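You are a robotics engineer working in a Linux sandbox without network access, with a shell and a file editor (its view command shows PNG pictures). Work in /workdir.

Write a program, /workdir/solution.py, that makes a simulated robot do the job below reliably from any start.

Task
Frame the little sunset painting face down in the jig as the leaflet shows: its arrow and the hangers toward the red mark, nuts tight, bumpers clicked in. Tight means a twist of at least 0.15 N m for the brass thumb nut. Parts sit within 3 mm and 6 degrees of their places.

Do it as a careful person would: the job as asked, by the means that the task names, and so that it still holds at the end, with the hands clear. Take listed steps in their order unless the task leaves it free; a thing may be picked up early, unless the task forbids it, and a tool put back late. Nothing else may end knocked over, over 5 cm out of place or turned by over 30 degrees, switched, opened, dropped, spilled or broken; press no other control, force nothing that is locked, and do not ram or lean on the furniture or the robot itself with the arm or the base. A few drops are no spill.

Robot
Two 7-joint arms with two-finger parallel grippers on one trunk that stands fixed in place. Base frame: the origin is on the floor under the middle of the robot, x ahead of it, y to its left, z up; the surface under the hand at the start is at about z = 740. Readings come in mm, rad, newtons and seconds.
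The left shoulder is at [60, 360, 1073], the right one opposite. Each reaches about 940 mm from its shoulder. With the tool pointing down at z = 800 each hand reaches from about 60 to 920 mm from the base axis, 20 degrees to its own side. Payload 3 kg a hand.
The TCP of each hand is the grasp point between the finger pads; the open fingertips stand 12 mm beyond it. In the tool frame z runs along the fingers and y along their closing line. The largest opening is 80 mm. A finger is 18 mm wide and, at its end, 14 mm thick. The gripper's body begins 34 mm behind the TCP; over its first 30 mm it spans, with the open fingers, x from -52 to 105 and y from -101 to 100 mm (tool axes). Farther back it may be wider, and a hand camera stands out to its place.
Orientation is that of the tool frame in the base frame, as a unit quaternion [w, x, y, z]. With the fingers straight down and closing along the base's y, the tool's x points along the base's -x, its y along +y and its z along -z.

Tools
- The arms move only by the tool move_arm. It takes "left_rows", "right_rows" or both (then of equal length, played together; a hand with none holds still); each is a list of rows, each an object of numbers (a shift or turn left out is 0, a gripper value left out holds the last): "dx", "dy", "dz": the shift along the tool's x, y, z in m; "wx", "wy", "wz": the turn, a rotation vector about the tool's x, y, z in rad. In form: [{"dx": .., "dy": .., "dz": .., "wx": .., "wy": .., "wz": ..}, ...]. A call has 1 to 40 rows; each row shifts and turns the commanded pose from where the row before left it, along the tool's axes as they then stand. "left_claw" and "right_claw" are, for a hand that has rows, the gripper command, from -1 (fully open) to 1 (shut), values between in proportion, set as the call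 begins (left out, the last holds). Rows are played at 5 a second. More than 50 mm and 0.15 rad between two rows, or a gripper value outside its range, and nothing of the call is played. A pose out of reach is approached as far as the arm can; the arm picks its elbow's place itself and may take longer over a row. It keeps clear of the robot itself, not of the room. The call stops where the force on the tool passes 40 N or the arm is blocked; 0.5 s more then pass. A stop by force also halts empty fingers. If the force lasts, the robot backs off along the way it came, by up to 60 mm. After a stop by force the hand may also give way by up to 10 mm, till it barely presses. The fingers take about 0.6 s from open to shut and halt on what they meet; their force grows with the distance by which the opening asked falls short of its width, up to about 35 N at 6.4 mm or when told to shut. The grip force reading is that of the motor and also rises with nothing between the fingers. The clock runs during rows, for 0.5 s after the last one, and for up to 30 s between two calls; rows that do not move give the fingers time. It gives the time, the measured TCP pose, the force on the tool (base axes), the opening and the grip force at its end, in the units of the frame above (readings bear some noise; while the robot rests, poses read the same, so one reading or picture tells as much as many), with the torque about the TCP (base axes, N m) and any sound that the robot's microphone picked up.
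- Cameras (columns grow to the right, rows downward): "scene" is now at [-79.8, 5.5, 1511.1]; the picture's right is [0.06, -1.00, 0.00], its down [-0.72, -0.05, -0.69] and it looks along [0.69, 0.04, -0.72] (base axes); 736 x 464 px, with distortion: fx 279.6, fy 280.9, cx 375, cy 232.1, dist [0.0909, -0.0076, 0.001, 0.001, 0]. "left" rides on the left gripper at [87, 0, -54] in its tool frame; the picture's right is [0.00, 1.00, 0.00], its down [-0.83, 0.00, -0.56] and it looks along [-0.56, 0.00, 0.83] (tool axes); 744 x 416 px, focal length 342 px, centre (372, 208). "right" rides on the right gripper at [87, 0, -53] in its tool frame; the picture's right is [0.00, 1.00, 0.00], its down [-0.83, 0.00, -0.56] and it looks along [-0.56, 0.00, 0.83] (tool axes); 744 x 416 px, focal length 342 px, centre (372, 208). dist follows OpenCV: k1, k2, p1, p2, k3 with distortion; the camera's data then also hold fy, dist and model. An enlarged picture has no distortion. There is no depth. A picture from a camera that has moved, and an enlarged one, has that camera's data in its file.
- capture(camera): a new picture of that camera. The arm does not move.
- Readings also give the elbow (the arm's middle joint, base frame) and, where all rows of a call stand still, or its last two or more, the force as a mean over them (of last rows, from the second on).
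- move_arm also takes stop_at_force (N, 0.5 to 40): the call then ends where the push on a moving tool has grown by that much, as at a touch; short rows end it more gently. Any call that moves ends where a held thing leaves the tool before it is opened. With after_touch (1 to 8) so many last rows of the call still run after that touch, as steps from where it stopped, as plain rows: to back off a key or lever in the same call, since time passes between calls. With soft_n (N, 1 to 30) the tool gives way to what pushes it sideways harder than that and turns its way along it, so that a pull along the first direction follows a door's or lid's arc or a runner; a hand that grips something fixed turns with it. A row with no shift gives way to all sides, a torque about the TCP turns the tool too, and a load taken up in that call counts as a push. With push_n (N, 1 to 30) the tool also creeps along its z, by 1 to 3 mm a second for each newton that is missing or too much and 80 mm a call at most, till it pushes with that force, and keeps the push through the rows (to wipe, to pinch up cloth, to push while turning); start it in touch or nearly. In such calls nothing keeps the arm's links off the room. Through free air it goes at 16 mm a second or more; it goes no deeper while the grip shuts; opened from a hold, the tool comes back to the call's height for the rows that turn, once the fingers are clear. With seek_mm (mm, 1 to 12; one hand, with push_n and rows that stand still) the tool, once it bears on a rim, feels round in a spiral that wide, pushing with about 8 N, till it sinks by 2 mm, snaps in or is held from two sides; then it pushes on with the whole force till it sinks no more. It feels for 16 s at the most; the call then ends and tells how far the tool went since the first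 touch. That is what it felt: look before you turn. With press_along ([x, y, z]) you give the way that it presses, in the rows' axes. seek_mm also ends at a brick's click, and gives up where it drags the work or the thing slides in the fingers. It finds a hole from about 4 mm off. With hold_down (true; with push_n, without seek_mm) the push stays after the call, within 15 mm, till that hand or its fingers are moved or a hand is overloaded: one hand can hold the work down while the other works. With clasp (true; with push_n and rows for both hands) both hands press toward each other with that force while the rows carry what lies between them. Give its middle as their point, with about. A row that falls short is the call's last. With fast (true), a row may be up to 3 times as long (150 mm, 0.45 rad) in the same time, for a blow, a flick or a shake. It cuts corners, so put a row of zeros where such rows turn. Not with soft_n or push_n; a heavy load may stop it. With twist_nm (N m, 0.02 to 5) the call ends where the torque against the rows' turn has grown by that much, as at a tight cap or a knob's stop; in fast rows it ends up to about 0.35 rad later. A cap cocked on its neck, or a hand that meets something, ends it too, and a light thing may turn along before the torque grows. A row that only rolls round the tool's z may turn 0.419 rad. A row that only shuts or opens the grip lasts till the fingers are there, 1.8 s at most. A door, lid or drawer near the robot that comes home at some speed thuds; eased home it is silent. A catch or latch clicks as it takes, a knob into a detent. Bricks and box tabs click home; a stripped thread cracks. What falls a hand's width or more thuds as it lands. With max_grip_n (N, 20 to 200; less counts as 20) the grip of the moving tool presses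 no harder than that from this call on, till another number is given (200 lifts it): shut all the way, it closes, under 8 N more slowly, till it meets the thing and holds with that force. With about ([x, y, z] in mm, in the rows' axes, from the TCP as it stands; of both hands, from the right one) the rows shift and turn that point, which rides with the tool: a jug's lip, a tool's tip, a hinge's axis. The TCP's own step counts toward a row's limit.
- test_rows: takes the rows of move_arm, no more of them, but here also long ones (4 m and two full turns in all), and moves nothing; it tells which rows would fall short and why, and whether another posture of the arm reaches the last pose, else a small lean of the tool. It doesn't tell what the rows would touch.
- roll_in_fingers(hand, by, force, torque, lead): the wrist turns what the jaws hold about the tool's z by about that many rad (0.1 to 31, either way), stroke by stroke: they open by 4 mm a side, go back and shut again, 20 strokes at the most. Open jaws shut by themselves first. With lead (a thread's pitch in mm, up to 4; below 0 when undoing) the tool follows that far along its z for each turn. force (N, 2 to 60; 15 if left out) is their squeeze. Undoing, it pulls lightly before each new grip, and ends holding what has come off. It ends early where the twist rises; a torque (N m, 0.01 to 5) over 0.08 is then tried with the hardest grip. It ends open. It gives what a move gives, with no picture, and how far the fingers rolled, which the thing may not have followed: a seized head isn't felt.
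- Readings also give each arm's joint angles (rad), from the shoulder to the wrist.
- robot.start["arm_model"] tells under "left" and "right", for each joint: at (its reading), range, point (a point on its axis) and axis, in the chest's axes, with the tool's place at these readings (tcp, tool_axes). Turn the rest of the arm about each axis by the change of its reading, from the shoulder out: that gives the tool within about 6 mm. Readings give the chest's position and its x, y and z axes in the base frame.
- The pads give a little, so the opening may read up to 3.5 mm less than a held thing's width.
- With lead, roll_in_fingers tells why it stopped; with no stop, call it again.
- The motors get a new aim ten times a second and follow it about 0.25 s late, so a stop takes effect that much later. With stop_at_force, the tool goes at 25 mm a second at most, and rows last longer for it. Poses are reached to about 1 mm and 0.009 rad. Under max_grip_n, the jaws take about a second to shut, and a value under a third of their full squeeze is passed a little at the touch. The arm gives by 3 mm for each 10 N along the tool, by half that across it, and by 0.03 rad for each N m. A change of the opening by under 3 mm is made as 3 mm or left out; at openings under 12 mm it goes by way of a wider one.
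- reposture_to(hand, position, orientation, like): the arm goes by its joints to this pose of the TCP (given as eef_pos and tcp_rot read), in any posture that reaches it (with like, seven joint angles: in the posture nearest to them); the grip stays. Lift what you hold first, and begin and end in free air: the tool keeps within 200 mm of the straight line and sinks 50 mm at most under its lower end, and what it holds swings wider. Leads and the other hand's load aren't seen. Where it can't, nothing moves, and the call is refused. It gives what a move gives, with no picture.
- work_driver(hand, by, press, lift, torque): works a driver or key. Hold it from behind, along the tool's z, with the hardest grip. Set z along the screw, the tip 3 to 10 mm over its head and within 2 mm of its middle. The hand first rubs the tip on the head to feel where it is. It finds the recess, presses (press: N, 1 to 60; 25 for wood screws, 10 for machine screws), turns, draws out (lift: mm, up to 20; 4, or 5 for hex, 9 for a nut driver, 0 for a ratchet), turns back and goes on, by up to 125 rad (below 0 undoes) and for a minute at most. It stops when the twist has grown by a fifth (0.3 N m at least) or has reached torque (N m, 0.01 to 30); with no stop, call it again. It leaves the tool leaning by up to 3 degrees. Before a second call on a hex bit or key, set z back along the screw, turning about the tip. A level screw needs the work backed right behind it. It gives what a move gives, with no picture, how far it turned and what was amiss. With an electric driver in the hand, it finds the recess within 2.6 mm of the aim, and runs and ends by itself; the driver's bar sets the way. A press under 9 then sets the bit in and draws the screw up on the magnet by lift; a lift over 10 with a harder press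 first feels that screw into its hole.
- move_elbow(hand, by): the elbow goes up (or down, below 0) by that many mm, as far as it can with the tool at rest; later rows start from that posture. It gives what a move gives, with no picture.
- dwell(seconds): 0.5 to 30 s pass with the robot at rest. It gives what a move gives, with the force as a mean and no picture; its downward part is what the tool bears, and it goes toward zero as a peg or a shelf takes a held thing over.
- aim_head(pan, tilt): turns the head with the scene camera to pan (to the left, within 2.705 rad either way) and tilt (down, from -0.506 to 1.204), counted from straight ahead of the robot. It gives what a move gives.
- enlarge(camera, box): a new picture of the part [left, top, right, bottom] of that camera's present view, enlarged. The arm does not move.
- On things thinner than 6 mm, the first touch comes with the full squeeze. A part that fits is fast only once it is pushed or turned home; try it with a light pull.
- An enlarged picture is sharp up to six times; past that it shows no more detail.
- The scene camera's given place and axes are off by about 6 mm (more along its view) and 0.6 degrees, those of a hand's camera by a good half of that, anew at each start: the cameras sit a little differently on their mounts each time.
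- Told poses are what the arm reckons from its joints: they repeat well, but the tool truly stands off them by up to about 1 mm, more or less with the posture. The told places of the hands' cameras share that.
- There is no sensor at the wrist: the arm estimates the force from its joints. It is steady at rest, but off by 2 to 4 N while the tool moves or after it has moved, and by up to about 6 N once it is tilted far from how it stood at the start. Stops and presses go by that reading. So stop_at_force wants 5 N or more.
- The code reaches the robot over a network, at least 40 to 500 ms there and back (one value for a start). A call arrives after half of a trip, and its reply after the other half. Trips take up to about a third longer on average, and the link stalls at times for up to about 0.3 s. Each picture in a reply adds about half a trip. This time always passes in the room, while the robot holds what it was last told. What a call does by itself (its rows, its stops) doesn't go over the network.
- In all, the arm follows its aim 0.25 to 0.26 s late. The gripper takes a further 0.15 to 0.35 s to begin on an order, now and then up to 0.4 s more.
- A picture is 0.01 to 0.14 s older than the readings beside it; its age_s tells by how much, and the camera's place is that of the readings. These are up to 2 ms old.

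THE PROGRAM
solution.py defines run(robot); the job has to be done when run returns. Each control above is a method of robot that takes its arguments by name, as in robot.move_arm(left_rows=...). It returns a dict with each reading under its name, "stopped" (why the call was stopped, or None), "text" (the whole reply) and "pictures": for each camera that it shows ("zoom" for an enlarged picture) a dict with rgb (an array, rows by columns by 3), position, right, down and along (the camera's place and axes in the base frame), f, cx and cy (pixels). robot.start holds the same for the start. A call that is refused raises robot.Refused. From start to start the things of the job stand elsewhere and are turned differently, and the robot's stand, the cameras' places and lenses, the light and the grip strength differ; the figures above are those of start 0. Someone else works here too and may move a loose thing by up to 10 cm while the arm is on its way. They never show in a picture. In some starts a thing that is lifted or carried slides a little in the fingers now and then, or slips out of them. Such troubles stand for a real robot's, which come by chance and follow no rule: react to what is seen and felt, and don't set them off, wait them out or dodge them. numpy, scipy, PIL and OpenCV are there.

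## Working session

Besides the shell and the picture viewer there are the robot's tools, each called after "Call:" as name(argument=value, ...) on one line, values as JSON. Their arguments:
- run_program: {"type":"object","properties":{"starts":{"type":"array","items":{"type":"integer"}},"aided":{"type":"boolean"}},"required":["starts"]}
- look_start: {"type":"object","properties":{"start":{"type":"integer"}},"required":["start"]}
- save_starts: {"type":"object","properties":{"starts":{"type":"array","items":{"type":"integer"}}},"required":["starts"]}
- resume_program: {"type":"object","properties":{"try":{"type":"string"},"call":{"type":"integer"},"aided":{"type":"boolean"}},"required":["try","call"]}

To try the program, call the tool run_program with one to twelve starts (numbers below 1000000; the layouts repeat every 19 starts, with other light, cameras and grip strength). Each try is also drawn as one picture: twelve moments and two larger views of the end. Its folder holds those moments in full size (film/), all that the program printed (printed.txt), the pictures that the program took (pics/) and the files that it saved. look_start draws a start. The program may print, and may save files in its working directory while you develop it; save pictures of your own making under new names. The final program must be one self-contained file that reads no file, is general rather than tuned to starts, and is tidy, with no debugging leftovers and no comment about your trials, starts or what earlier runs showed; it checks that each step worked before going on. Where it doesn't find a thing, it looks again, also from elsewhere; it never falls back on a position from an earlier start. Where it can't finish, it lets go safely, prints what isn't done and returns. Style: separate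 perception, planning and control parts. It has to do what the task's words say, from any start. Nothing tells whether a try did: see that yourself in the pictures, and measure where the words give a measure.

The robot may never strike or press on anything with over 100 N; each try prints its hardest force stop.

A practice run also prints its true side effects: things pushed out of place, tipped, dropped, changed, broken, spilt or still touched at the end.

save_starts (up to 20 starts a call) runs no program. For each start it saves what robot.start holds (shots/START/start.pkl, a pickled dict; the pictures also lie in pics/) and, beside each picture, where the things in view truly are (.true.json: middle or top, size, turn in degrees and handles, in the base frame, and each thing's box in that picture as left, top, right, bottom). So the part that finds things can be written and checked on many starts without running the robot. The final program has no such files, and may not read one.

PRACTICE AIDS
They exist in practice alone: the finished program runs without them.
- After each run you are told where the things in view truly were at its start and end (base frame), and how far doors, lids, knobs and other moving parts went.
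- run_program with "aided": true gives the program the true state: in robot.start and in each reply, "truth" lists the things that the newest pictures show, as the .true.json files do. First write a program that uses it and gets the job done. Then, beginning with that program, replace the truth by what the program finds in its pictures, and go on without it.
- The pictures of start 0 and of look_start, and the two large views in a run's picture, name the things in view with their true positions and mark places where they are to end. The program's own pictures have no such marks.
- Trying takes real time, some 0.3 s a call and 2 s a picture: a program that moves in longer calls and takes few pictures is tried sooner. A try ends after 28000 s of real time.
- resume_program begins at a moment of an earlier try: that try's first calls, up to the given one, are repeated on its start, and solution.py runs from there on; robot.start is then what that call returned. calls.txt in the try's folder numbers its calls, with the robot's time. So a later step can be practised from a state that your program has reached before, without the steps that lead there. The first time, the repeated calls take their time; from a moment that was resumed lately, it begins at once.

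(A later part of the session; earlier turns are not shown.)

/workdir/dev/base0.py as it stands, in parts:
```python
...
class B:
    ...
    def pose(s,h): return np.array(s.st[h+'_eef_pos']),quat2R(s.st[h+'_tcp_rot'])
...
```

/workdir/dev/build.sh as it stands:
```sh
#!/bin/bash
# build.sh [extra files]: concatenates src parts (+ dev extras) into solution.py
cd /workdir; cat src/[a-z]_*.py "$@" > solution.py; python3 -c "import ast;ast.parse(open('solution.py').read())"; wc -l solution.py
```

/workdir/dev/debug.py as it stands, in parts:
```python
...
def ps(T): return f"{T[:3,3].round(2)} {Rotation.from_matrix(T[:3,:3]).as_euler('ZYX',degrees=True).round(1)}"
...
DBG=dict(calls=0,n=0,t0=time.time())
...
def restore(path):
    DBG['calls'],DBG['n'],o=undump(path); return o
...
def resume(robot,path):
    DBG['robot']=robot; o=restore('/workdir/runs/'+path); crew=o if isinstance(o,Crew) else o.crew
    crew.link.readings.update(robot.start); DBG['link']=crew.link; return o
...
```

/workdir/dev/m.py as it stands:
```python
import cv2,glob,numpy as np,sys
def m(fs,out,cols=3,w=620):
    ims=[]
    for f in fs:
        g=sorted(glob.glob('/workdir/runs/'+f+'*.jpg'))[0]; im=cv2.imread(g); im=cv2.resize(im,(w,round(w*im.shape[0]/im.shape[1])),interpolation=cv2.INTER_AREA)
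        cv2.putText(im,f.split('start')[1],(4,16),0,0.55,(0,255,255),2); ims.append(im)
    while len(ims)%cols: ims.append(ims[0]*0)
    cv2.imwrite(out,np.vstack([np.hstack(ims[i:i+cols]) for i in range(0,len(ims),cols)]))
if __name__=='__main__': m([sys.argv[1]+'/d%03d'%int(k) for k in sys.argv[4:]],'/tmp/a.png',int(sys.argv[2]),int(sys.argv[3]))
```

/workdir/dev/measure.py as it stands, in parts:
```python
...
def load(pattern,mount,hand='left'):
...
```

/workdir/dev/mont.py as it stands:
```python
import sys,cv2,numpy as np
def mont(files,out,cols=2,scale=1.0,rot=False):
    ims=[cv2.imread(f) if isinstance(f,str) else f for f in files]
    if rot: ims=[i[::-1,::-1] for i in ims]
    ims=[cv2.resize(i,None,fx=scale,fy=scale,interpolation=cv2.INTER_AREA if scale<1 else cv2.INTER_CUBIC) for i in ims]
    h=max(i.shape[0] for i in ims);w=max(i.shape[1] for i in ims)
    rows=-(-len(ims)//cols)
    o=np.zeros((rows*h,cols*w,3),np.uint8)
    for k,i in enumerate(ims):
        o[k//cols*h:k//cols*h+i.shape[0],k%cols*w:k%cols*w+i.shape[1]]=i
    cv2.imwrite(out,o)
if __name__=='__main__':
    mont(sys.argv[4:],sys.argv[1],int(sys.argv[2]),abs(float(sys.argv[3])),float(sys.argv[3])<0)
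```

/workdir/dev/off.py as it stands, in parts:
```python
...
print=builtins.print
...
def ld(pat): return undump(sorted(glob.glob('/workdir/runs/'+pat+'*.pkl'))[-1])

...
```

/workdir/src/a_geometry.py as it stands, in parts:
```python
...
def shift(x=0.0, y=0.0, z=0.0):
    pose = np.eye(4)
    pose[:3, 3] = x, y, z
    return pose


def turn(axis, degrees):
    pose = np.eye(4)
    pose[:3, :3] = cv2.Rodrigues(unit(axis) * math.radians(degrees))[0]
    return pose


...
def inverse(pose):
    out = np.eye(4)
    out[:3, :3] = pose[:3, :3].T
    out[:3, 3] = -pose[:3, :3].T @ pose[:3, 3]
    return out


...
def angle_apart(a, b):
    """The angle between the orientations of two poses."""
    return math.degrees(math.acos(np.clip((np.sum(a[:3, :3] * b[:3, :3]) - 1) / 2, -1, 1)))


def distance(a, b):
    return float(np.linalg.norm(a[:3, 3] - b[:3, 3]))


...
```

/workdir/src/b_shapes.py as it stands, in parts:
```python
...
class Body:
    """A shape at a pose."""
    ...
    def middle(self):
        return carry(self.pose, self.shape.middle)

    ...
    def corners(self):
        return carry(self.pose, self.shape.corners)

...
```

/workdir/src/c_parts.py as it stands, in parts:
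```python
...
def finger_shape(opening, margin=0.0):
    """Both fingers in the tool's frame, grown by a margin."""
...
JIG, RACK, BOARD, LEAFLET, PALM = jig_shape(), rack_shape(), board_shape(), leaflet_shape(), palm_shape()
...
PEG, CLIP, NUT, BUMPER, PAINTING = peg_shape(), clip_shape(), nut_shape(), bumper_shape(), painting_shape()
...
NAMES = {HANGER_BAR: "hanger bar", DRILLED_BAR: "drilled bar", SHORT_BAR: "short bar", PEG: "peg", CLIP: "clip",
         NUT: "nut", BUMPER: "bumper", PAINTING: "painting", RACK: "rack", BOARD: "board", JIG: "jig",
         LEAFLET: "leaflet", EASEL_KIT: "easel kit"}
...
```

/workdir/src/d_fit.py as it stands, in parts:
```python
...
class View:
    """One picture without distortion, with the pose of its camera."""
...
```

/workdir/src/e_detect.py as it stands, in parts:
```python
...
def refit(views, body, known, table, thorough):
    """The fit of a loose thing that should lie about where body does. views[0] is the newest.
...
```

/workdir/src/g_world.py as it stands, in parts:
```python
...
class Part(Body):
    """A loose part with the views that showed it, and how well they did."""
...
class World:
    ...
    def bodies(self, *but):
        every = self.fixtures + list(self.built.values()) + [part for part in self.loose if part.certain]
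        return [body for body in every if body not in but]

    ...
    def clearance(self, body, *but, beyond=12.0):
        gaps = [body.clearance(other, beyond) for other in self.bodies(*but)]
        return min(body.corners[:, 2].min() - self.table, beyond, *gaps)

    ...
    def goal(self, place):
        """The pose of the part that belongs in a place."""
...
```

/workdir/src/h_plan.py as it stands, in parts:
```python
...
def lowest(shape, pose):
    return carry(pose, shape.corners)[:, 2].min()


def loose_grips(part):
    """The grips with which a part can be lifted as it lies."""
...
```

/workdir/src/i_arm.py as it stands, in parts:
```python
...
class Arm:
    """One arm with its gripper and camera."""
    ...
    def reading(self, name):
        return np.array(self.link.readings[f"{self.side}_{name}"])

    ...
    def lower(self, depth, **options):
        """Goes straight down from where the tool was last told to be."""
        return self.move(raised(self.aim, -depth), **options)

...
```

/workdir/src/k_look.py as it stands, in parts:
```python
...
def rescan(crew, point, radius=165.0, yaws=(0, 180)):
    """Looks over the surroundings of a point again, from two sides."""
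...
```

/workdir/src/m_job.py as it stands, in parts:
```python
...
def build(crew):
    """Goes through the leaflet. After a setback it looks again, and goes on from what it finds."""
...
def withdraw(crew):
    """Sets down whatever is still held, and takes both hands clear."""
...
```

Call:
resume_program(try="045_start135", call=123)

```text
start 135: the program ran to its end; ended at 351 s after 73 calls; force stops 0; side effects: none; picture: runs/046_start135/film.png
truly, at the start (base frame, mm): hanger frame bar middle [630.0, 457.0, 760.0], turned 2.0 degrees; drilled frame bar middle [703.0, 296.0, 760.0], turned -8.0 degrees; short frame bar middle [732.0, 371.0, 760.0], turned -1.0 degrees; short frame bar middle [732.0, 552.0, 760.0], turned -23.0 degrees; yellow bow-tie peg middle [836.0, 27.0, 746.0], turned 113.0 degrees; white canvas clip middle [830.0, -59.0, 743.0], turned -72.0 degrees; yellow bow-tie peg middle [535.0, -190.0, 754.0], turned 39.0 degrees; white canvas clip middle [499.0, 80.0, 743.0], turned -108.0 degrees; yellow bow-tie peg middle [673.0, -387.0, 746.0], turned 33.0 degrees; white canvas clip middle [512.0, 19.0, 743.0], turned 159.0 degrees; yellow bow-tie peg middle [615.0, -109.0, 754.0], turned 93.0 degrees; white canvas clip middle [571.0, -183.0, 751.0], turned 171.0 degrees; little sunset painting middle [791.0, -208.0, 780.0], turned -91.0 degrees; brass thumb nut middle [509.0, 158.0, 745.0], turned -74.0 degrees; brass thumb nut middle [833.0, 72.0, 745.0], turned 10.0 degrees; brass thumb nut middle [663.0, -308.0, 753.0], turned -166.0 degrees
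truly, at the end (base frame, mm): hanger frame bar middle [750.0, 104.0, 772.0], turned 90.0 degrees; drilled frame bar middle [600.0, 105.0, 772.0], turned -90.0 degrees; short frame bar middle [675.0, 4.0, 772.0], turned 0.0 degrees; short frame bar middle [676.0, 205.0, 772.0], turned -180.0 degrees; yellow bow-tie peg middle [836.0, 27.0, 746.0], turned 113.0 degrees; white canvas clip middle [830.0, -59.0, 743.0], turned -72.0 degrees; yellow bow-tie peg middle [535.0, -190.0, 754.0], turned 39.0 degrees; white canvas clip middle [499.0, 80.0, 743.0], turned -108.0 degrees; yellow bow-tie peg middle [673.0, -387.0, 746.0], turned 33.0 degrees; white canvas clip middle [512.0, 19.0, 743.0], turned 159.0 degrees; yellow bow-tie peg middle [615.0, -109.0, 754.0], turned 93.0 degrees; white canvas clip middle [571.0, -183.0, 751.0], turned 171.0 degrees; little sunset painting middle [791.0, -208.0, 780.0], turned -91.0 degrees; brass thumb nut middle [509.0, 158.0, 745.0], turned -74.0 degrees; brass thumb nut middle [833.0, 72.0, 745.0], turned 10.0 degrees; brass thumb nut middle [663.0, -308.0, 753.0], turned -166.0 degrees
END 4
```

```bash
cd /workdir && cat runs/046_start135/log.txt | cut -c1-200
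```

```text
pa100/2.0 sh69 cl77 cl76 cl73 pe83 pe82 cl69 pe78 pe74 bu83/1.0 nu73 bu82/1.0 nu70 nu60 nu70 bu46/1.0 sh78/1.0 | missing {} ['ji', 'le', 'ea', 'ra', 'bo']
[55 d2] short bar [732. 551. 759.] left lean 0 w26 -> ('bar', 1)
  d003_examine_short_bar s=0.87/0.92 [-0.1  0.1  1.4 -0.   0.   0. ]
  d004_examine_short_bar s=0.80/0.80 [-0.1  0.2  0.  -0.   0.  -0. ]
  closed take 25.5
  d005_load_short_bar s=0.86/0.96 [ 0.1  0.1  0.  -0.  -0.3 -0.1]
  d006_load_short_bar s=0.85/0.94 [-0.1  0.1  0.  -0.   0.2  0. ]
  d007_seated_short_bar s=0.80/0.92 [-0.6 -0.3  0.  -0.  -0.   0.1]
[78 d7] short bar [733. 312. 750.] left lean 46 w5 -> (array([728., 325., 758.]), 32)
  d008_examine_short_bar s=0.80/0.78 [ 0.1 -0.4  0.3 -0.   0.1  0. ]
  d009_examine_short_bar s=0.84/0.89 [-0.  -0.1  0.2  0.  -0.  -0. ]
  closed take 3.6
  d010_load_short_bar s=0.86/0.89 [-0.   0.2 -1.4  0.3 -0.   0.2]
  d011_examine_short_bar s=0.85/0.94 [ 0.3  1.5 -0.  -0.   0.  -0.5]
[95 d11] short bar [714. 302. 761.] left lean 0 w26 -> ('bar', 3)
  d012_examine_short_bar s=0.88/0.85 [ 0.2 -0.5  0.  -0.  -0.   0.1]
  d013_examine_short_bar s=0.83/0.82 [ 0.2  0.  -0.   0.   0.  -0. ]
  closed take 25.5
  d014_load_short_bar s=0.93/0.89 [ 0.3 -0.   0.  -0.  -0.1  0.4]
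  d015_load_short_bar s=0.82/0.84 [-0.   0.1 -0.   0.  -0.1 -0.1]
  d016_seated_short_bar s=0.86/0.85 [ 0.1 -0.6 -0.   0.  -0.  -0. ]
CHECKPOINT bars call 118 t=345.9 real=352
END 4
```

View /workdir/runs/046_start135/film.png

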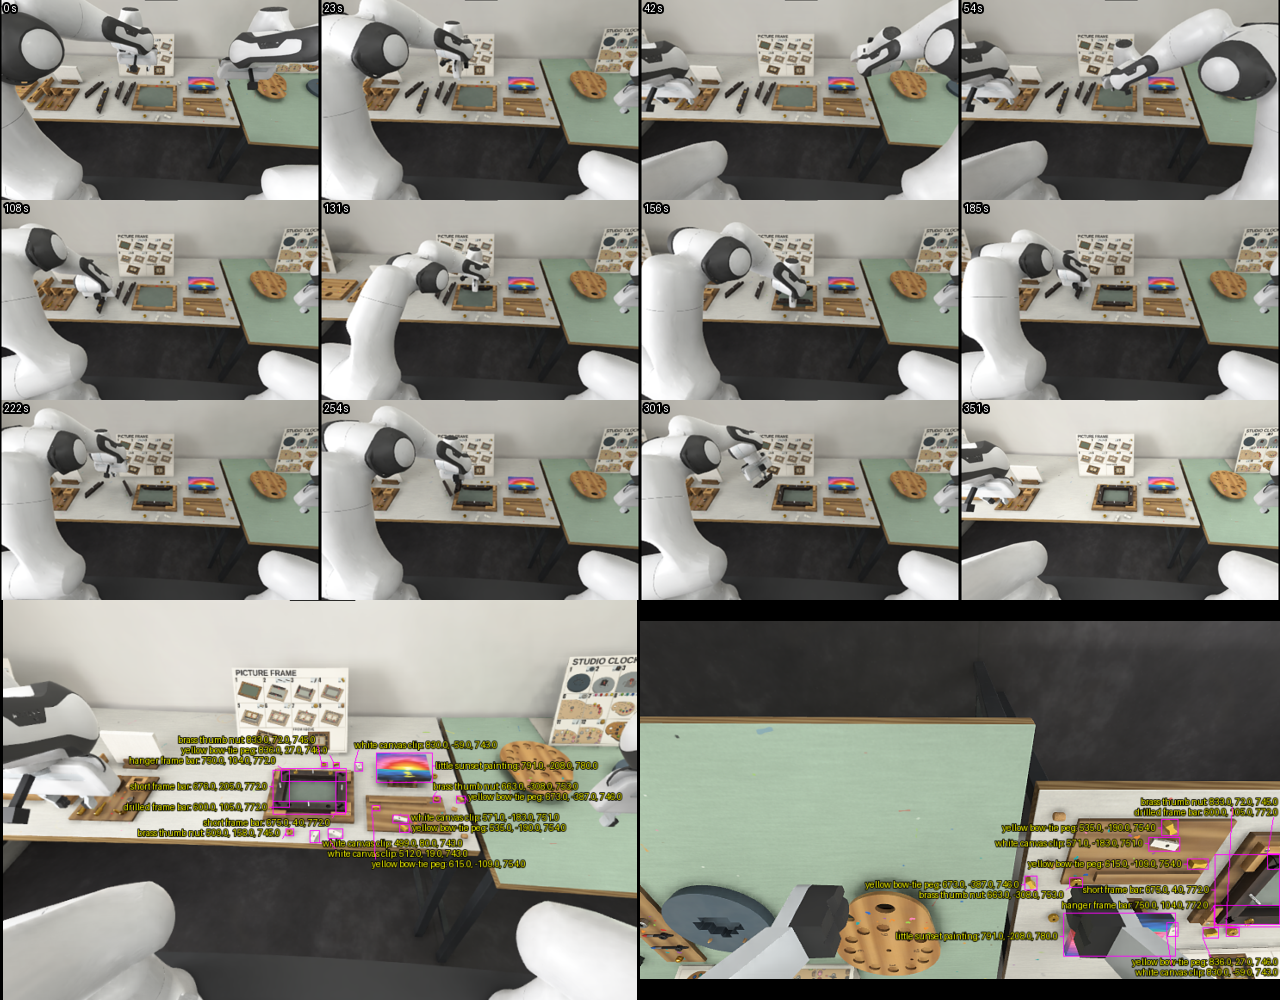

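```bash
cd /workdir && grep -n "^\[\|Setback\|CHECK\|STOP\|HEARD\|missing" runs/045_start139/log.txt | sed -n 15,62p | cut -c1-220; sed -n 728,765p runs/045_start139/calls.txt | tr '\n' ';'; python3 - <<'EOF'
exec(open('/workdir/dev/off.py').read())
crew2=restore('/workdir/runs/045_start139/ck_clips.pkl'); w=crew2.world
print([(NAMES[p.shape],p.middle.round()) for p in w.loose])
w.loose=[]
for n in (168,169,173):
    v,(b,)=ld(f'045_start139/d{n:03d}')
    for c in (b,Body(NUT,b.pose@shift(z=11)@turn(X,180))):
        m=refit([v],c,w.bodies(),w.table,True); print(n,round(c.pose[2,2]),'->',round(m.body.pose[2,2],2),m.body.middle.round(1),round(m.support,2))
EOF
```

```text
127:[334 d77] clip [ 544. -379.  751.] right lean 7 w14 -> ('clip', 3)
139:[367 d84] clip [ 446. -333.  743.] right lean 7 w14 -> ('clip', 2)
151:[399 d91] clip [ 447. -195.  743.] left lean 7 w14 -> ('clip', 1)
163:[432 d98] clip [ 514. -192.  748.] right lean 0 w14 -> ('clip', 0)
175:CHECKPOINT clips call 465 t=880.9 real=1630
176:[465 d105] nut [ 523. -468.  746.] right lean 0 w22 -> ('nut', 3)
196:STOP[540] roll_in_fingers the twist at the wrist rose to the torque asked for
204:[546 d122] nut [ 540. -428.  753.] right lean 0 w22 -> ('nut', 2)
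224:STOP[619] roll_in_fingers the twist at the wrist rose to the torque asked for
232:[625 d139] nut [804. -66. 746.] right lean 12 w22 -> ('nut', 0)
252:STOP[709] roll_in_fingers the twist at the wrist rose to the torque asked for
260:[715 d156] nut [464. -15. 746.] left lean 0 w22 -> ('nut', 1)
265:STOP[727] move_arm stopped in row 2 (left hand): the held thing left the tool; the commanded pose is now the measured one
266:HEARD[727] thud
267:[728 d159] ! [466. -14. 866.]
268:Setback: the nut slipped out of the fingers.
269:bu87/1.1 bu84/1.1 cl40/1.5 bu50/1.0 bu43/1.2 cl50/1.9 nu75 bu50/1.0 bu50/1.0 bu43/1.9 | missing {} ['ji', 'le', 'ea', 'ra', 'bo']
274:[741 d165] ! [626. 110. 786.]
275:Setback: the nut is not in its place.
276:bu87/1.1 bu84/1.1 cl40/1.5 bu50/1.0 bu43/1.2 cl50/1.9 nu75 bu43/1.9 | missing {} ['ji', 'le', 'ea', 'ra', 'bo']
277:[751 d167] nut [457.  14. 746.] left lean 0 w22 -> ('nut', 1)
279:[755 d168] nut [457.  14. 746.] left lean 46 w22 -> (array([504., 225., 753.]), 12)
282:[761 d170] ! [458.  14. 746.]
283:Setback: something is in the way of the nut.
284:bu87/1.1 bu84/1.1 cl40/1.5 bu50/1.0 bu43/1.2 bu43/1.9 cl50/1.16 nu69 cl50/1.12 bu50/1.0 | missing {} ['ji', 'le', 'ea', 'ra', 'bo']
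285:[771 d172] nut [456.  14. 746.] left lean 0 w22 -> ('nut', 1)
298:[799 d181] ! [626. 110. 784.]
299:Setback: the nut is not in its place.
300:bu87/1.1 bu84/1.1 cl40/1.5 bu50/1.0 bu43/1.2 bu43/1.9 cl50/1.12 cl50/1.16 cl50/1.2 pe50/1.16 bu50/1.3 bu45/1.4 | missing {'nut': 1} ['ji', 'le', 'ea', 'ra', 'bo']
316:[840 d191] ! [626. 110. 782.]
317:Setback: the nut is not in its place.
318:bu87/1.1 bu84/1.1 cl40/1.5 bu50/1.0 bu43/1.2 bu43/1.9 cl50/1.12 cl50/1.7 cl42/1.20 nu56/0.40 bu50/1.2 bu49/1.0 | missing {} ['ji', 'le', 'ea', 'ra', 'bo']
323:[854 d197] ! [624. 110. 783.]
324:Setback: the nut is not in its place.
325:bu87/1.1 bu84/1.1 cl40/1.5 bu50/1.0 bu43/1.2 bu43/1.9 cl50/1.12 nu56/0.40 | missing {} ['ji', 'le', 'ea', 'ra', 'bo']
329:[864 d202] nut [700.  74. 785.] right lean 0 w22 -> (array([ 534., -243.,  752.]), 0)
331:[867 d203] ! [700.  74. 785.]
332:Setback: the nut is not where it was.
333:bu87/1.1 bu84/1.1 cl40/1.5 bu50/1.0 bu43/1.2 bu43/1.9 cl50/1.4 cl42/1.0 nu41/1.0 bu41/1.0 | missing {'nut': 1} ['ji', 'le', 'ea', 'ra', 'bo']
338:[881 d209] ! [624. 110. 785.]
339:Setback: the nut is not in its place.
340:bu87/1.1 bu84/1.1 cl40/1.5 bu50/1.0 bu43/1.2 bu43/1.9 cl50/1.15 cl50/1.7 pe50/1.11 bu49/1.5 bu48/1.3 | missing {'nut': 1} ['ji', 'le', 'ea', 'ra', 'bo']
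345:[895 d215] ! [624. 110. 783.]
346:Setback: the nut is not in its place.
347:bu87/1.1 bu84/1.1 cl40/1.5 bu50/1.0 bu43/1.2 bu43/1.9 cl50/1.0 cl50/1.14 cl50/1.16 pe50/1.14 bu50/1.6 | missing {'nut': 1} ['ji', 'le', 'ea', 'ra', 'bo']
352:[909 d221] ! [624. 110. 786.]
353:Setback: the nut is not in its place.
354:bu87/1.1 bu84/1.1 cl40/1.5 bu50/1.0 bu43/1.2 bu43/1.9 cl50/1.7 cl50/1.8 pe50/1.10 bu50/1.0 bu50/1.3 | missing {'nut': 1} ['ji', 'le', 'ea', 'ra', 'bo']
728 1438.0 s dwell;729 1441.0 s reposture_to;730 1444.1 s reposture_to;731 1446.3 s move_arm;732 1448.0 s move_arm;733 1448.3 s enlarge;734 1451.6 s reposture_to;735 1455.3 s reposture_to;736 1457.5 s move_arm;737 1459.4 s move_arm;738 1459.8 s enlarge;739 1483.2 s reposture_to;740 1484.7 s move_arm;741 1485.0 s enlarge;742 1486.5 s move_arm;743 1488.8 s reposture_to;744 1490.4 s move_arm;745 1492.1 s move_arm;746 1492.5 s enlarge;747 1496.0 s reposture_to;748 1498.9 s reposture_to;749 1500.3 s move_arm;750 1501.4 s move_arm;751 1501.7 s enlarge;752 1505.1 s reposture_to;753 1507.9 s reposture_to;754 1509.6 s move_arm;755 1509.9 s enlarge;756 1515.2 s reposture_to;757 1516.2 s move_arm;758 1516.7 s enlarge;759 1518.9 s move_arm;760 1519.2 s enlarge;761 1522.4 s move_arm;762 1524.0 s move_arm;763 1526.8 s reposture_to;764 1528.3 s move_arm;765 1529.9 s move_arm;[('bumper', array([ 667., -184.,  747.])), ('bumper', array([ 694., -431.,  746.])), ('nut', array([804., -66., 746.])), ('nut', array([464., -15., 746.])), ('nut', array([ 523., -468.,  746.])), ('nut', array([ 540., -428.,  753.])), ('clip', array([ 571., -429.,  753.])), ('bumper', array([ 684., -295.,  747.])), ('bumper', array([ 803., -506.,  746.]))]
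168 -1 -> -1.0 [456.9  13.7 745.5] 0.69
168 1 -> -1.0 [456.9  13.7 745.5] 0.71
169 -1 -> -1.0 [457.3  13.7 745.5] 0.81
169 1 -> -1.0 [457.3  13.7 745.5] 0.81
173 1 -> -1.0 [456.8  13.5 745.5] 0.7
173 -1 -> -1.0 [456.8  13.5 745.5] 0.7
```

```bash
cd /workdir && cat > dev/x16.py <<'EOF'
def run(robot):
    crew=resume(robot,'045_start139/ck_clips.pkl'); w=crew.world
    for k in (3,2,0): w.built['nut',k]=Body(NUT,w.goal(('nut',k))); w.fast.add(('nut',k))
    w.loose=[p for p in w.loose if p.shape is BUMPER and p.certain]
    for a in crew.arms: a.aim=a.pose; a.load=None; a.parked=False
    _adv=globals()['advance']
    def adv(crew):
        return ('nut',1) not in crew.world.fast and _adv(crew)
    globals()['advance']=adv
    DBG['maxsb']=5
    try:
        rescan(crew,np.array([457.,14,746]),60.0); build(crew)
    except (Stuck,Setback) as e: print('Stopped',e)
    withdraw(crew); print('END',len(crew.world.built))
_mv=Arm.move
def _mv2(s,*p,**k):
    r=_mv(s,*p,**k)
    if r and 'stop_at_force' in k: print('   stop',r[:80],'F',s.force,'gap',(s.pose-p[-1])[:3,3] if p else '')
    return r
Arm.move=_mv2
EOF
dev/build.sh dev/debug.py dev/x16.py; sed -n 277,284p runs/045_start139/log.txt
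```

```text
3110 solution.py
[751 d167] nut [457.  14. 746.] left lean 0 w22 -> ('nut', 1)
  d168_examine_nut s=0.70/0.95 [  0.1   0.2  11.   19.5 178.9  -0. ]
[755 d168] nut [457.  14. 746.] left lean 46 w22 -> (array([504., 225., 753.]), 12)
  d169_examine_nut s=0.81/0.98 [-0.5  0.1 -0.   0.   0.  -0. ]
  d170_examine_nut s=0.80/0.99 [-0.2 -0.1 -0.   0.   0.  -0. ]
[761 d170] ! [458.  14. 746.]
Setback: something is in the way of the nut.
bu87/1.1 bu84/1.1 cl40/1.5 bu50/1.0 bu43/1.2 bu43/1.9 cl50/1.16 nu69 cl50/1.12 bu50/1.0 | missing {} ['ji', 'le', 'ea', 'ra', 'bo']
```

Call:
resume_program(try="045_start139", call=751)

```text
start 139: the program ran to its end; ended at 1781 s after 137 calls; force stops 0; side effects: none; picture: runs/047_start139/film.png
truly, at the start (base frame, mm): hanger frame bar middle [657.0, 332.0, 760.0], turned -3.0 degrees; drilled frame bar middle [589.0, 184.0, 760.0], turned -172.0 degrees; short frame bar middle [627.0, 261.0, 760.0], turned 6.0 degrees; short frame bar middle [640.0, 418.0, 760.0], turned 10.0 degrees; yellow bow-tie peg middle [556.0, -210.0, 754.0], turned 27.0 degrees; white canvas clip middle [447.0, -196.0, 743.0], turned 151.0 degrees; yellow bow-tie peg middle [744.0, -171.0, 746.0], turned -145.0 degrees; white canvas clip middle [447.0, -335.0, 743.0], turned 24.0 degrees; yellow bow-tie peg middle [449.0, -262.0, 746.0], turned 94.0 degrees; white canvas clip middle [514.0, -193.0, 748.0], turned 156.0 degrees; yellow bow-tie peg middle [475.0, -91.0, 746.0], turned 45.0 degrees; white canvas clip middle [544.0, -380.0, 751.0], turned -52.0 degrees; little sunset painting middle [743.0, -316.0, 780.0], turned -93.0 degrees; brass thumb nut middle [523.0, -470.0, 745.0], turned 80.0 degrees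; brass thumb nut middle [540.0, -429.0, 753.0], turned 45.0 degrees; brass thumb nut middle [464.0, -16.0, 745.0], turned -164.0 degrees
truly, at the end (base frame, mm): hanger frame bar middle [699.0, 5.0, 772.0], turned 90.0 degrees; drilled frame bar middle [551.0, 5.0, 772.0], turned -90.0 degrees; short frame bar middle [625.0, 105.0, 772.0], turned 180.0 degrees; short frame bar middle [625.0, -95.0, 772.0], turned 0.0 degrees; yellow bow-tie peg middle [699.0, -96.0, 766.0], turned 46.0 degrees; white canvas clip middle [626.0, 104.0, 773.0], turned 179.0 degrees; yellow bow-tie peg middle [550.0, 106.0, 766.0], turned -134.0 degrees; white canvas clip middle [552.0, 4.0, 773.0], turned -87.0 degrees; yellow bow-tie peg middle [550.0, -95.0, 766.0], turned 135.0 degrees; white canvas clip middle [698.0, 5.0, 773.0], turned 89.0 degrees; yellow bow-tie peg middle [700.0, 105.0, 766.0], turned 135.0 degrees; white canvas clip middle [624.0, -94.0, 773.0], turned 1.0 degrees; little sunset painting middle [625.0, 5.0, 765.0], turned 90.0 degrees; brass thumb nut middle [624.0, -98.0, 784.0], turned 106.0 degrees; brass thumb nut middle [548.0, 5.0, 784.0], turned 54.0 degrees; brass thumb nut middle [625.0, 108.0, 784.0], turned -180.0 degrees
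END 17
```

```bash
cd /workdir && cat runs/047_start139/log.txt | cut -c1-200; python3 dev/m.py 047_start139 4 400 108 109 110 111 112 113 114 115 116 117 118 119
```

```text
bu87/1.1 bu84/1.1 nu74/2.0 | missing {} ['ji', 'le', 'ea', 'ra', 'bo']
[476 d107] nut [457.  13. 746.] right lean 46 w22 -> (array([ 539., -334.,  761.]), 12)
  d108_examine_nut s=0.80/0.92 [-0.3 -0.1 -0.   0.  -0.  -0. ]
  d109_examine_nut s=0.79/0.91 [ 0.1  0.4 -0.  -0.  -0.   0. ]
  d110_load_nut s=0.78/0.92 [-0. -0. -0. -0. -0.  0.]
  d111_examine_nut s=0.84/0.97 [ 0.5 -0.8 -2.  -0.3 -0.2  0. ]
[493 d111] nut [ 534. -330.  759.] right lean 46 w22 -> (array([ 536., -331.,  753.]), 12)
  d112_examine_nut s=0.75/0.84 [ 0.1 -0.1  0.5 -0.3 -0.2  0. ]
  d113_examine_nut s=0.79/0.89 [ 0.1 -0.2 -0.2  0.4  0.3 -0. ]
  d114_load_nut s=0.84/0.89 [-0.3 -0.1 -0.3  0.1 -0.   0. ]
  d115_examine_nut s=0.87/0.88 [ 1.5  0.4 -0.  -0.  -0.   0. ]
[510 d115] nut [ 533. -332.  753.] right lean 0 w22 -> ('nut', 1)
  d116_examine_nut s=0.84/0.87 [-0.1 -0.2 -0.   0.   0.   0. ]
  d117_examine_nut s=0.93/0.93 [-0.2  0.  -0.  -0.  -0.  -0. ]
  d118_load_nut s=0.94/0.98 [-0.5 -0.2 -0.  -0.   0.  -0. ]
  d119_load_nut s=0.96/0.99 [ 0.7  0.5 -2.6  0.1 -0.2  0. ]
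  d120_sighted_short_bar s=0.84/0.94 [ 0.2  0.5 -0.   0.   0.  -0.1]
  feel enter True 0.09 0.0
  feel enter True 0.69 -0.3
  d121_sighted_short_bar s=0.80/0.41 [ 0.4  0.1 -0.   0.  -0.  -0. ]
  d122_seated_nut s=0.84/0.96 [-0.  -0.   2.9  0.3 -0.5  0. ]
  d123_seated_nut s=0.90/0.95 [ 0.3  0.1 -0.4 -0.   0.  -0. ]
  d124_seated_nut s=0.90/0.95 [ 0.3  0.1 -3.4 -0.  -0.  -0. ]
  height ('nut', 1) 4.56
  d125_sighted_short_bar s=0.86/0.87 [-0.7 -0.3 -0.   0.   0.   0. ]
  d126_seated_nut s=0.89/0.97 [-0.   0.3  2.2  0.2 -0.4 -0. ]
  d127_seated_nut s=0.89/0.97 [ 0.1  0.4 -0.9 -0.  -0.  -0. ]
  d128_seated_nut s=0.90/0.97 [ 0.1  0.4 -3.9 -0.  -0.  -0. ]
  height ('nut', 1) 4.68
  skew 1 0.15
STOP[594] roll_in_fingers the twist at the wrist rose to the torque asked for
  screw 0.3 True
  d129_sighted_short_bar s=0.85/0.85 [-0.1  0.8 -0.   0.  -0.  -0.4]
  d130_seated_nut s=0.85/0.90 [ 0.1  0.4  0.8 -0.1 -0.1 -0. ]
  d131_seated_nut s=0.85/0.90 [ 0.1  0.4 -2.2 -0.1 -0.1  0. ]
  d132_seated_nut s=0.15/0.51 [ 0.1  0.3 -0.  -0.1 -0.1  0. ]
  height ('nut', 1) -0.18
  skew 1 0.35
CHECKPOINT nuts call 600 t=1774.3 real=2609
END 17
```

View /tmp/a.png

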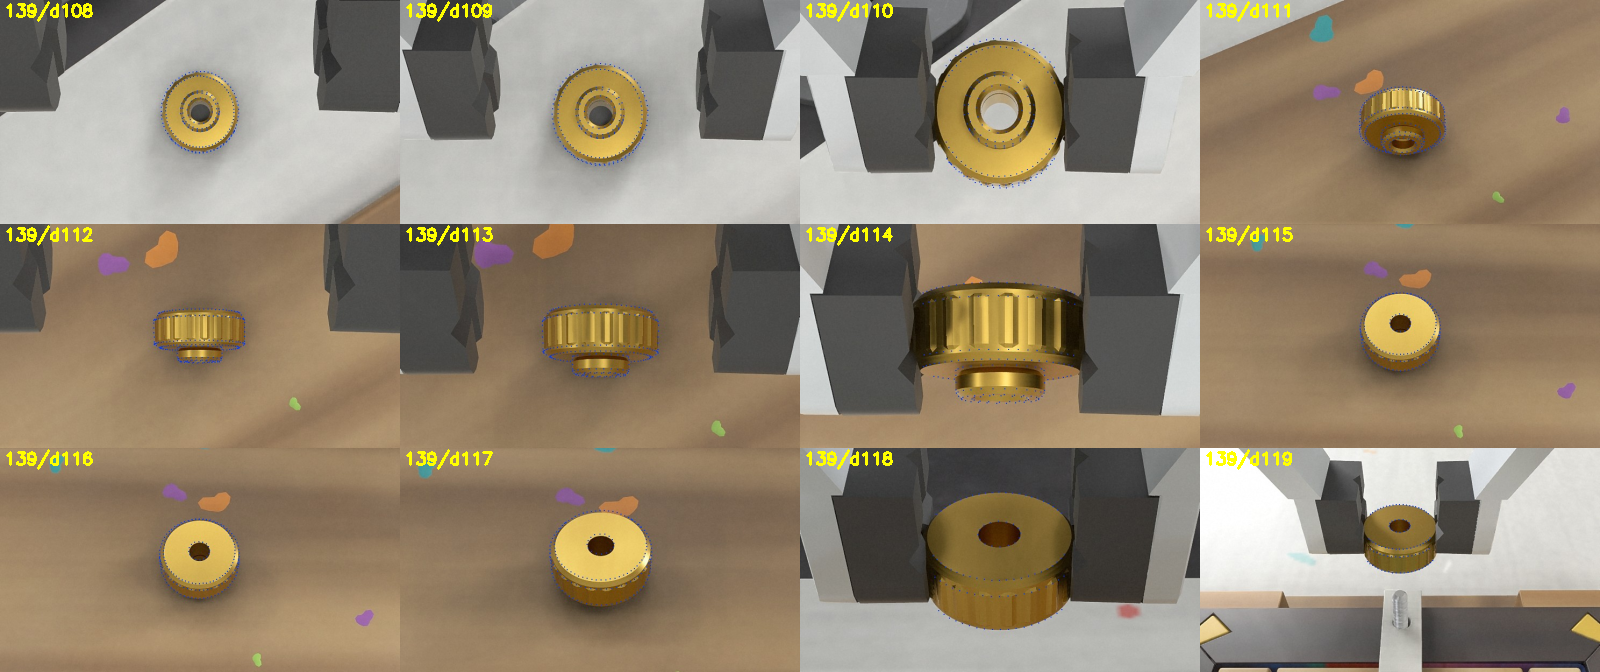

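```bash
cd /workdir && cat > dev/x17.py <<'EOF'
def run(robot):
    s=robot.start; builtins.print(s['text'][:900])
    crew=resume(robot,'045_start139/ck_clips.pkl'); w=crew.world; a=crew.left; a.aim=a.pose
    builtins.print(ps(a.pose), a.pose[:3,2], 'palm',[(NAMES[b.shape],round(Body(PALM,a.pose).clearance(b),1)) for b in w.bodies() if Body(PALM,a.pose).clearance(b)<30], Body(PALM,a.pose).corners[:,2].min()-w.table)
    r=robot.capture(camera='scene'); cv2.imwrite('sc.png',r['pictures']['scene']['rgb'][:,:,::-1])
    for k in range(8):
        a.lower(2,rest=3); builtins.print(a.pose[2,3].round(1),a.force,a.reading('ft_torque'))
        if np.abs(a.force).max()>20: break
    r=robot.capture(camera='left'); cv2.imwrite('le.png',r['pictures']['left']['rgb'][:,:,::-1])
EOF
dev/build.sh dev/debug.py dev/x17.py; grep -l "in the way of" runs/04*/log.txt | head -20; grep -B4 -h "in the way of" runs/04*/log.txt | grep "^\[" 
```

```text
3099 solution.py
runs/042_start42/log.txt
runs/043_start50/log.txt
runs/045_start134/log.txt
runs/045_start139/log.txt
[566 d130] clip [341.   3. 749.] left lean 36 w14 -> (array([486., 183., 744.]), 6)
[574 d132] ! [341.   3. 747.]
[282 d60] peg [584. -73. 751.] left lean 19 w10 -> (array([ 530., -144.,  755.]), 0)
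[289 d62] ! [583. -73. 751.]
[888 d195] bumper [ 445. -376.  746.] right lean 46 w14 -> (array([ 629., -318.,  750.]), 12)
[896 d197] ! [ 445. -375.  746.]
[755 d168] nut [457.  14. 746.] left lean 46 w22 -> (array([504., 225., 753.]), 12)
[761 d170] ! [458.  14. 746.]
```

Call:
resume_program(try="045_start139", call=761)

```text
start 139: the program ran to its end; ended at 1529 s after 5 calls; force stops 0; side effects: none; picture: runs/048_start139/film.png
truly, at the start (base frame, mm): hanger frame bar middle [657.0, 332.0, 760.0], turned -3.0 degrees; drilled frame bar middle [589.0, 184.0, 760.0], turned -172.0 degrees; short frame bar middle [627.0, 261.0, 760.0], turned 6.0 degrees; short frame bar middle [640.0, 418.0, 760.0], turned 10.0 degrees; yellow bow-tie peg middle [556.0, -210.0, 754.0], turned 27.0 degrees; white canvas clip middle [447.0, -196.0, 743.0], turned 151.0 degrees; yellow bow-tie peg middle [744.0, -171.0, 746.0], turned -145.0 degrees; white canvas clip middle [447.0, -335.0, 743.0], turned 24.0 degrees; yellow bow-tie peg middle [449.0, -262.0, 746.0], turned 94.0 degrees; white canvas clip middle [514.0, -193.0, 748.0], turned 156.0 degrees; yellow bow-tie peg middle [475.0, -91.0, 746.0], turned 45.0 degrees; white canvas clip middle [544.0, -380.0, 751.0], turned -52.0 degrees; little sunset painting middle [743.0, -316.0, 780.0], turned -93.0 degrees; brass thumb nut middle [523.0, -470.0, 745.0], turned 80.0 degrees; brass thumb nut middle [540.0, -429.0, 753.0], turned 45.0 degrees; brass thumb nut middle [464.0, -16.0, 745.0], turned -164.0 degrees
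truly, at the end (base frame, mm): 
time_s: 1522.4
left_eef_pos: [455.8, 11.2, 755.1]
left_tcp_rot: [-0.156, 0.844, 0.366, 0.359]
left_wrist_force: [-3.8, -0.9, 3.9]
left_ft_torque: [-0.04, 0.05, -0.53]
left_grip_width: 34.3
left_finger_force: 0.0
left_joint angles: [0.812, 0.667, 0.11, 2.056, -1.129, 0.995, -0.492]
left_elbow: [232.0, 165.1, 1270.1]
right_eef_pos: [328.9, -522.7, 1053.1]
right_tcp_rot: [-0.001, -0.001, 1.0, 0.002]
right_wrist_force: [-0.3, -1.1, 0.0]
right_ft_torque: [0.28, 0.06, 0.11]
right_grip_width: 80.0
right_finger_force: 0.1
right_joint angles: [-0.415, -0.747, -0.124, 2.786, -0.093, 1.105, -0.466]
right_elbow: [-86.0, -307.1, 1360.1]
left joints allow a turn about the tool's z of: [3.142, -2.618]
chest position: [-0.1, 0.0, 1072.7]
chest axes: [[1.0, 0.0, 0.0], [0.0, 1.0, 0.0], [0.0, 0.0, 1.0]]
head pan, tilt: [-0.086, 0.827]
stopped in row 5 (left hand): the force on the tool changed by as much a
[455.96  12.23 754.82] [  46.9  -46.1 -180. ] [ 0.49  0.53 -0.69] palm [('jig', np.float64(8.9)), ('drilled bar', np.float64(15.8)), ('peg', np.float64(28.9)), ('nut', np.float64(17.6))] 7.782246256129497
754.8 [-4.6  0.6  8.9] [-0.01  0.06 -0.53]
754.8 [-6.2  2.9 14.9] [ 0.04  0.07 -0.56]
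754.8 [-7.4  4.7 20.5] [ 0.08  0.09 -0.6 ]
```

```bash
cd /workdir && ls runs/048_start139 runs/048_start139/*/ | head -40; python3 - <<'EOF'
import cv2,numpy as np,glob
d='/workdir/runs/048_start139/'
f=lambda n: glob.glob(d+'**/'+n,recursive=True)[0]
a=cv2.imread(f('sc.png')); b=cv2.imread(f('le.png'))
a=cv2.resize(a[130:400,180:620],None,fx=2.5,fy=2.5,interpolation=cv2.INTER_CUBIC)
b=cv2.resize(b,(a.shape[1],int(b.shape[0]*a.shape[1]/b.shape[1])))
cv2.imwrite('/tmp/a.png',np.vstack([a,b[::-1,::-1]]))
EOF
```

```text
runs/048_start139:
calls.txt
film
film.png
le.png
pics
printed.txt
sc.png
solution.py

runs/048_start139/film/:
00_1501s.png
01_1501s.png
02_1501s.png
03_1523s.png
04_1523s.png
05_1523s.png
06_1523s.png
07_1523s.png
08_1523s.png
09_1529s.png
10_1529s.png
11_1529s.png

runs/048_start139/pics/:
825_scene.json
825_scene.png
829_left.json
829_left.png
```

View /tmp/a.png

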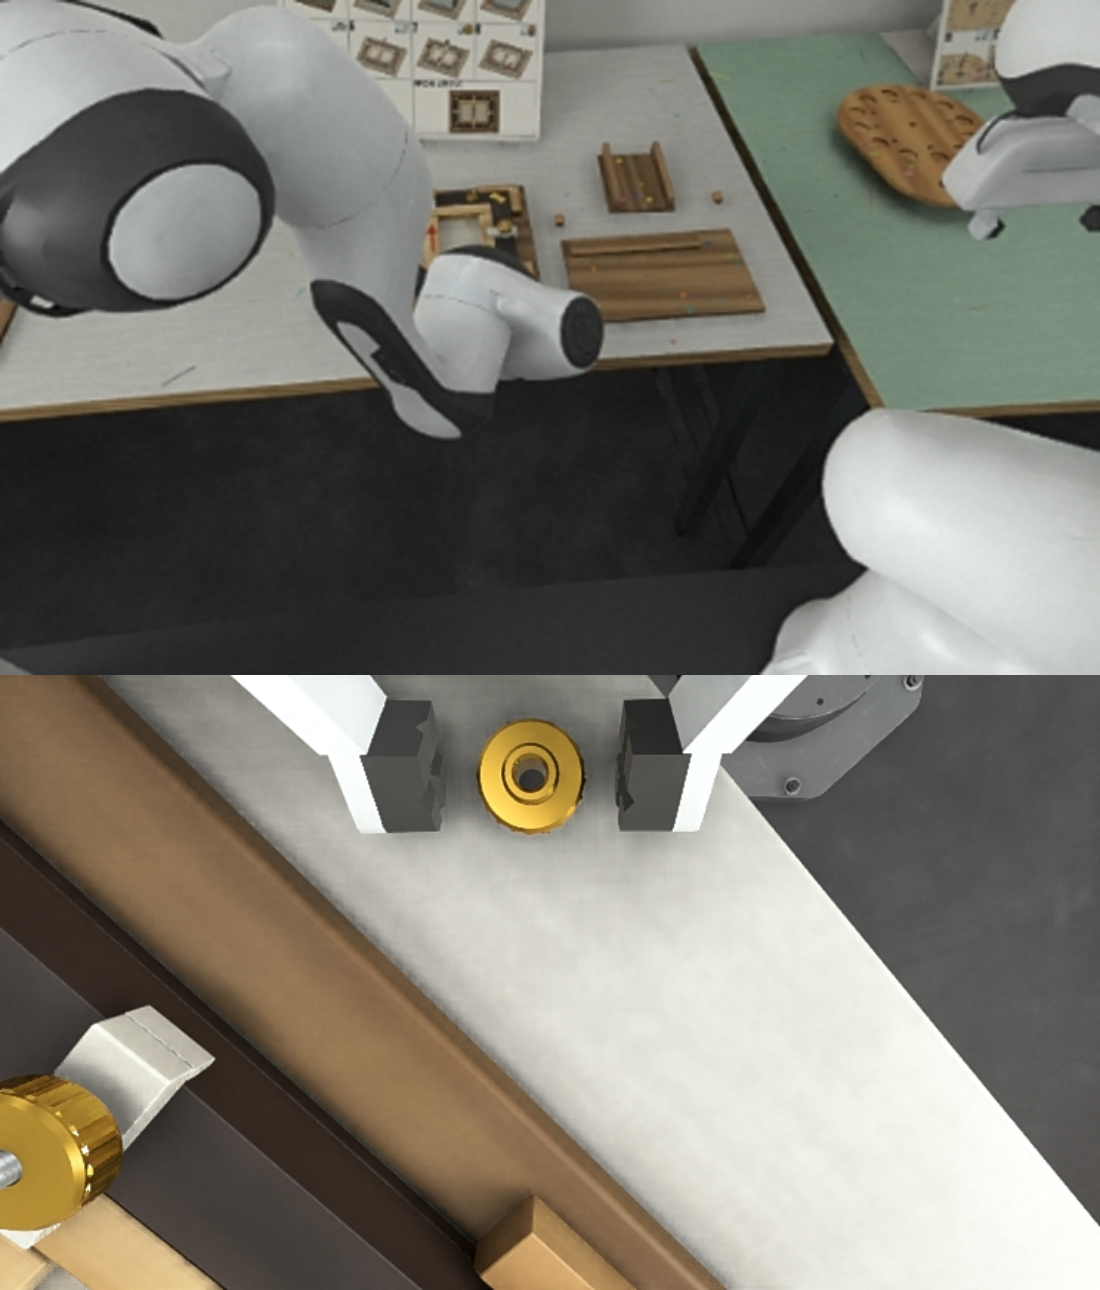

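```bash
cd /workdir && python3 - <<'EOF'
exec(open('/workdir/dev/off.py').read())
crew=restore('/workdir/runs/045_start139/ck_clips.pkl'); w=crew.world
v,(b,)=ld('045_start139/d170'); print(ps(v.tool),b.middle,w.table, crew.left.bias, ps(crew.left.mount.tool))
m=crew.left.mount
d=(inverse(m.tool)@m.correction)
p=json.load(open('/workdir/runs/048_start139/pics/829_left.json')); p['rgb']=cv2.imread('/workdir/runs/048_start139/pics/829_left.png')[:,:,::-1]
V=View(p,m,34); print('contact',ps(V.tool), lowest(finger_shape(34),V.tool)-w.table)
part=Part(NUT,b.pose)
for g in loose_grips(part):
    t=part.pose@g.tool
    if angle_apart(t,v.tool)<10: print(ps(t),distance(t,V.tool))
EOF
grep -n "class View" -A40 src/d_fit.py | head -70
```

```text
[456.28  12.14 793.72] [  46.9  -46.1 -179.9] [457.52  13.53 745.54] 740.0377526172053 [ 0.16  1.03 -0.28] [-0.07 40.71 92.91] [-90.   34.2  -0. ]
contact [456.59  12.2  755.54] [  46.9  -46.6 -180. ] 3.3171983369160216
[456.04  11.96 753.56] [ 46.9 -46.  180. ] 2.070032981124225
[456.04  11.96 755.06] [ 46.9 -46.  180. ] 0.7686390287597392
5:class View:
6-    """One picture without distortion, with the pose of its camera."""
7-
8-    def __init__(self, picture, mount, opening):
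9-        self.rgb = picture["rgb"].astype(np.float32)
10-        self.image = cv2.GaussianBlur(self.rgb, (0, 0), 0.7)
11-        self.size = np.array(self.rgb.shape[1::-1])
12-        self.focal = picture["f"]
13-        self.centre = np.array([picture["cx"], picture["cy"]]) - 0.5
14-        left, _, right = np.linalg.svd(np.column_stack([picture["right"], picture["down"], picture["along"]]))
15-        self.told = from_axes(*(left @ right).T, picture["position"])
16-        self.mount = mount
17-        self.opening = opening  # of the fingers, which hide a part of the picture
18-
19-    @property
20-    def pose(self):
21-        return self.told @ self.mount.correction
22-
23-    @property
24-    def tool(self):
25-        return self.told @ self.mount.tool
26-
27-    @property
28-    def screens(self):
29-        return [] if self.opening is None else [Body(finger_shape(round(self.opening), 1.0), self.tool)]
30-
31-    @property
32-    def eye(self):
33-        return self.pose[:3, 3]
34-
35-    def project(self, points):
36-        local = carry(inverse(self.pose), points)
37-        return self.focal * local[..., :2] / np.maximum(local[..., 2:], 1.0) + self.centre
38-
39-    def rays(self, pixels):
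40-        flat = (np.asarray(pixels, float) - self.centre) / self.focal
41-        return np.concatenate([flat, np.ones_like(flat[..., :1])], axis=-1) @ self.pose[:3, :3].T
42-
43-    def onto(self, pixels, height):
44-        """Where pixels meet a level plane."""
45-        rays = self.rays(pixels)
```

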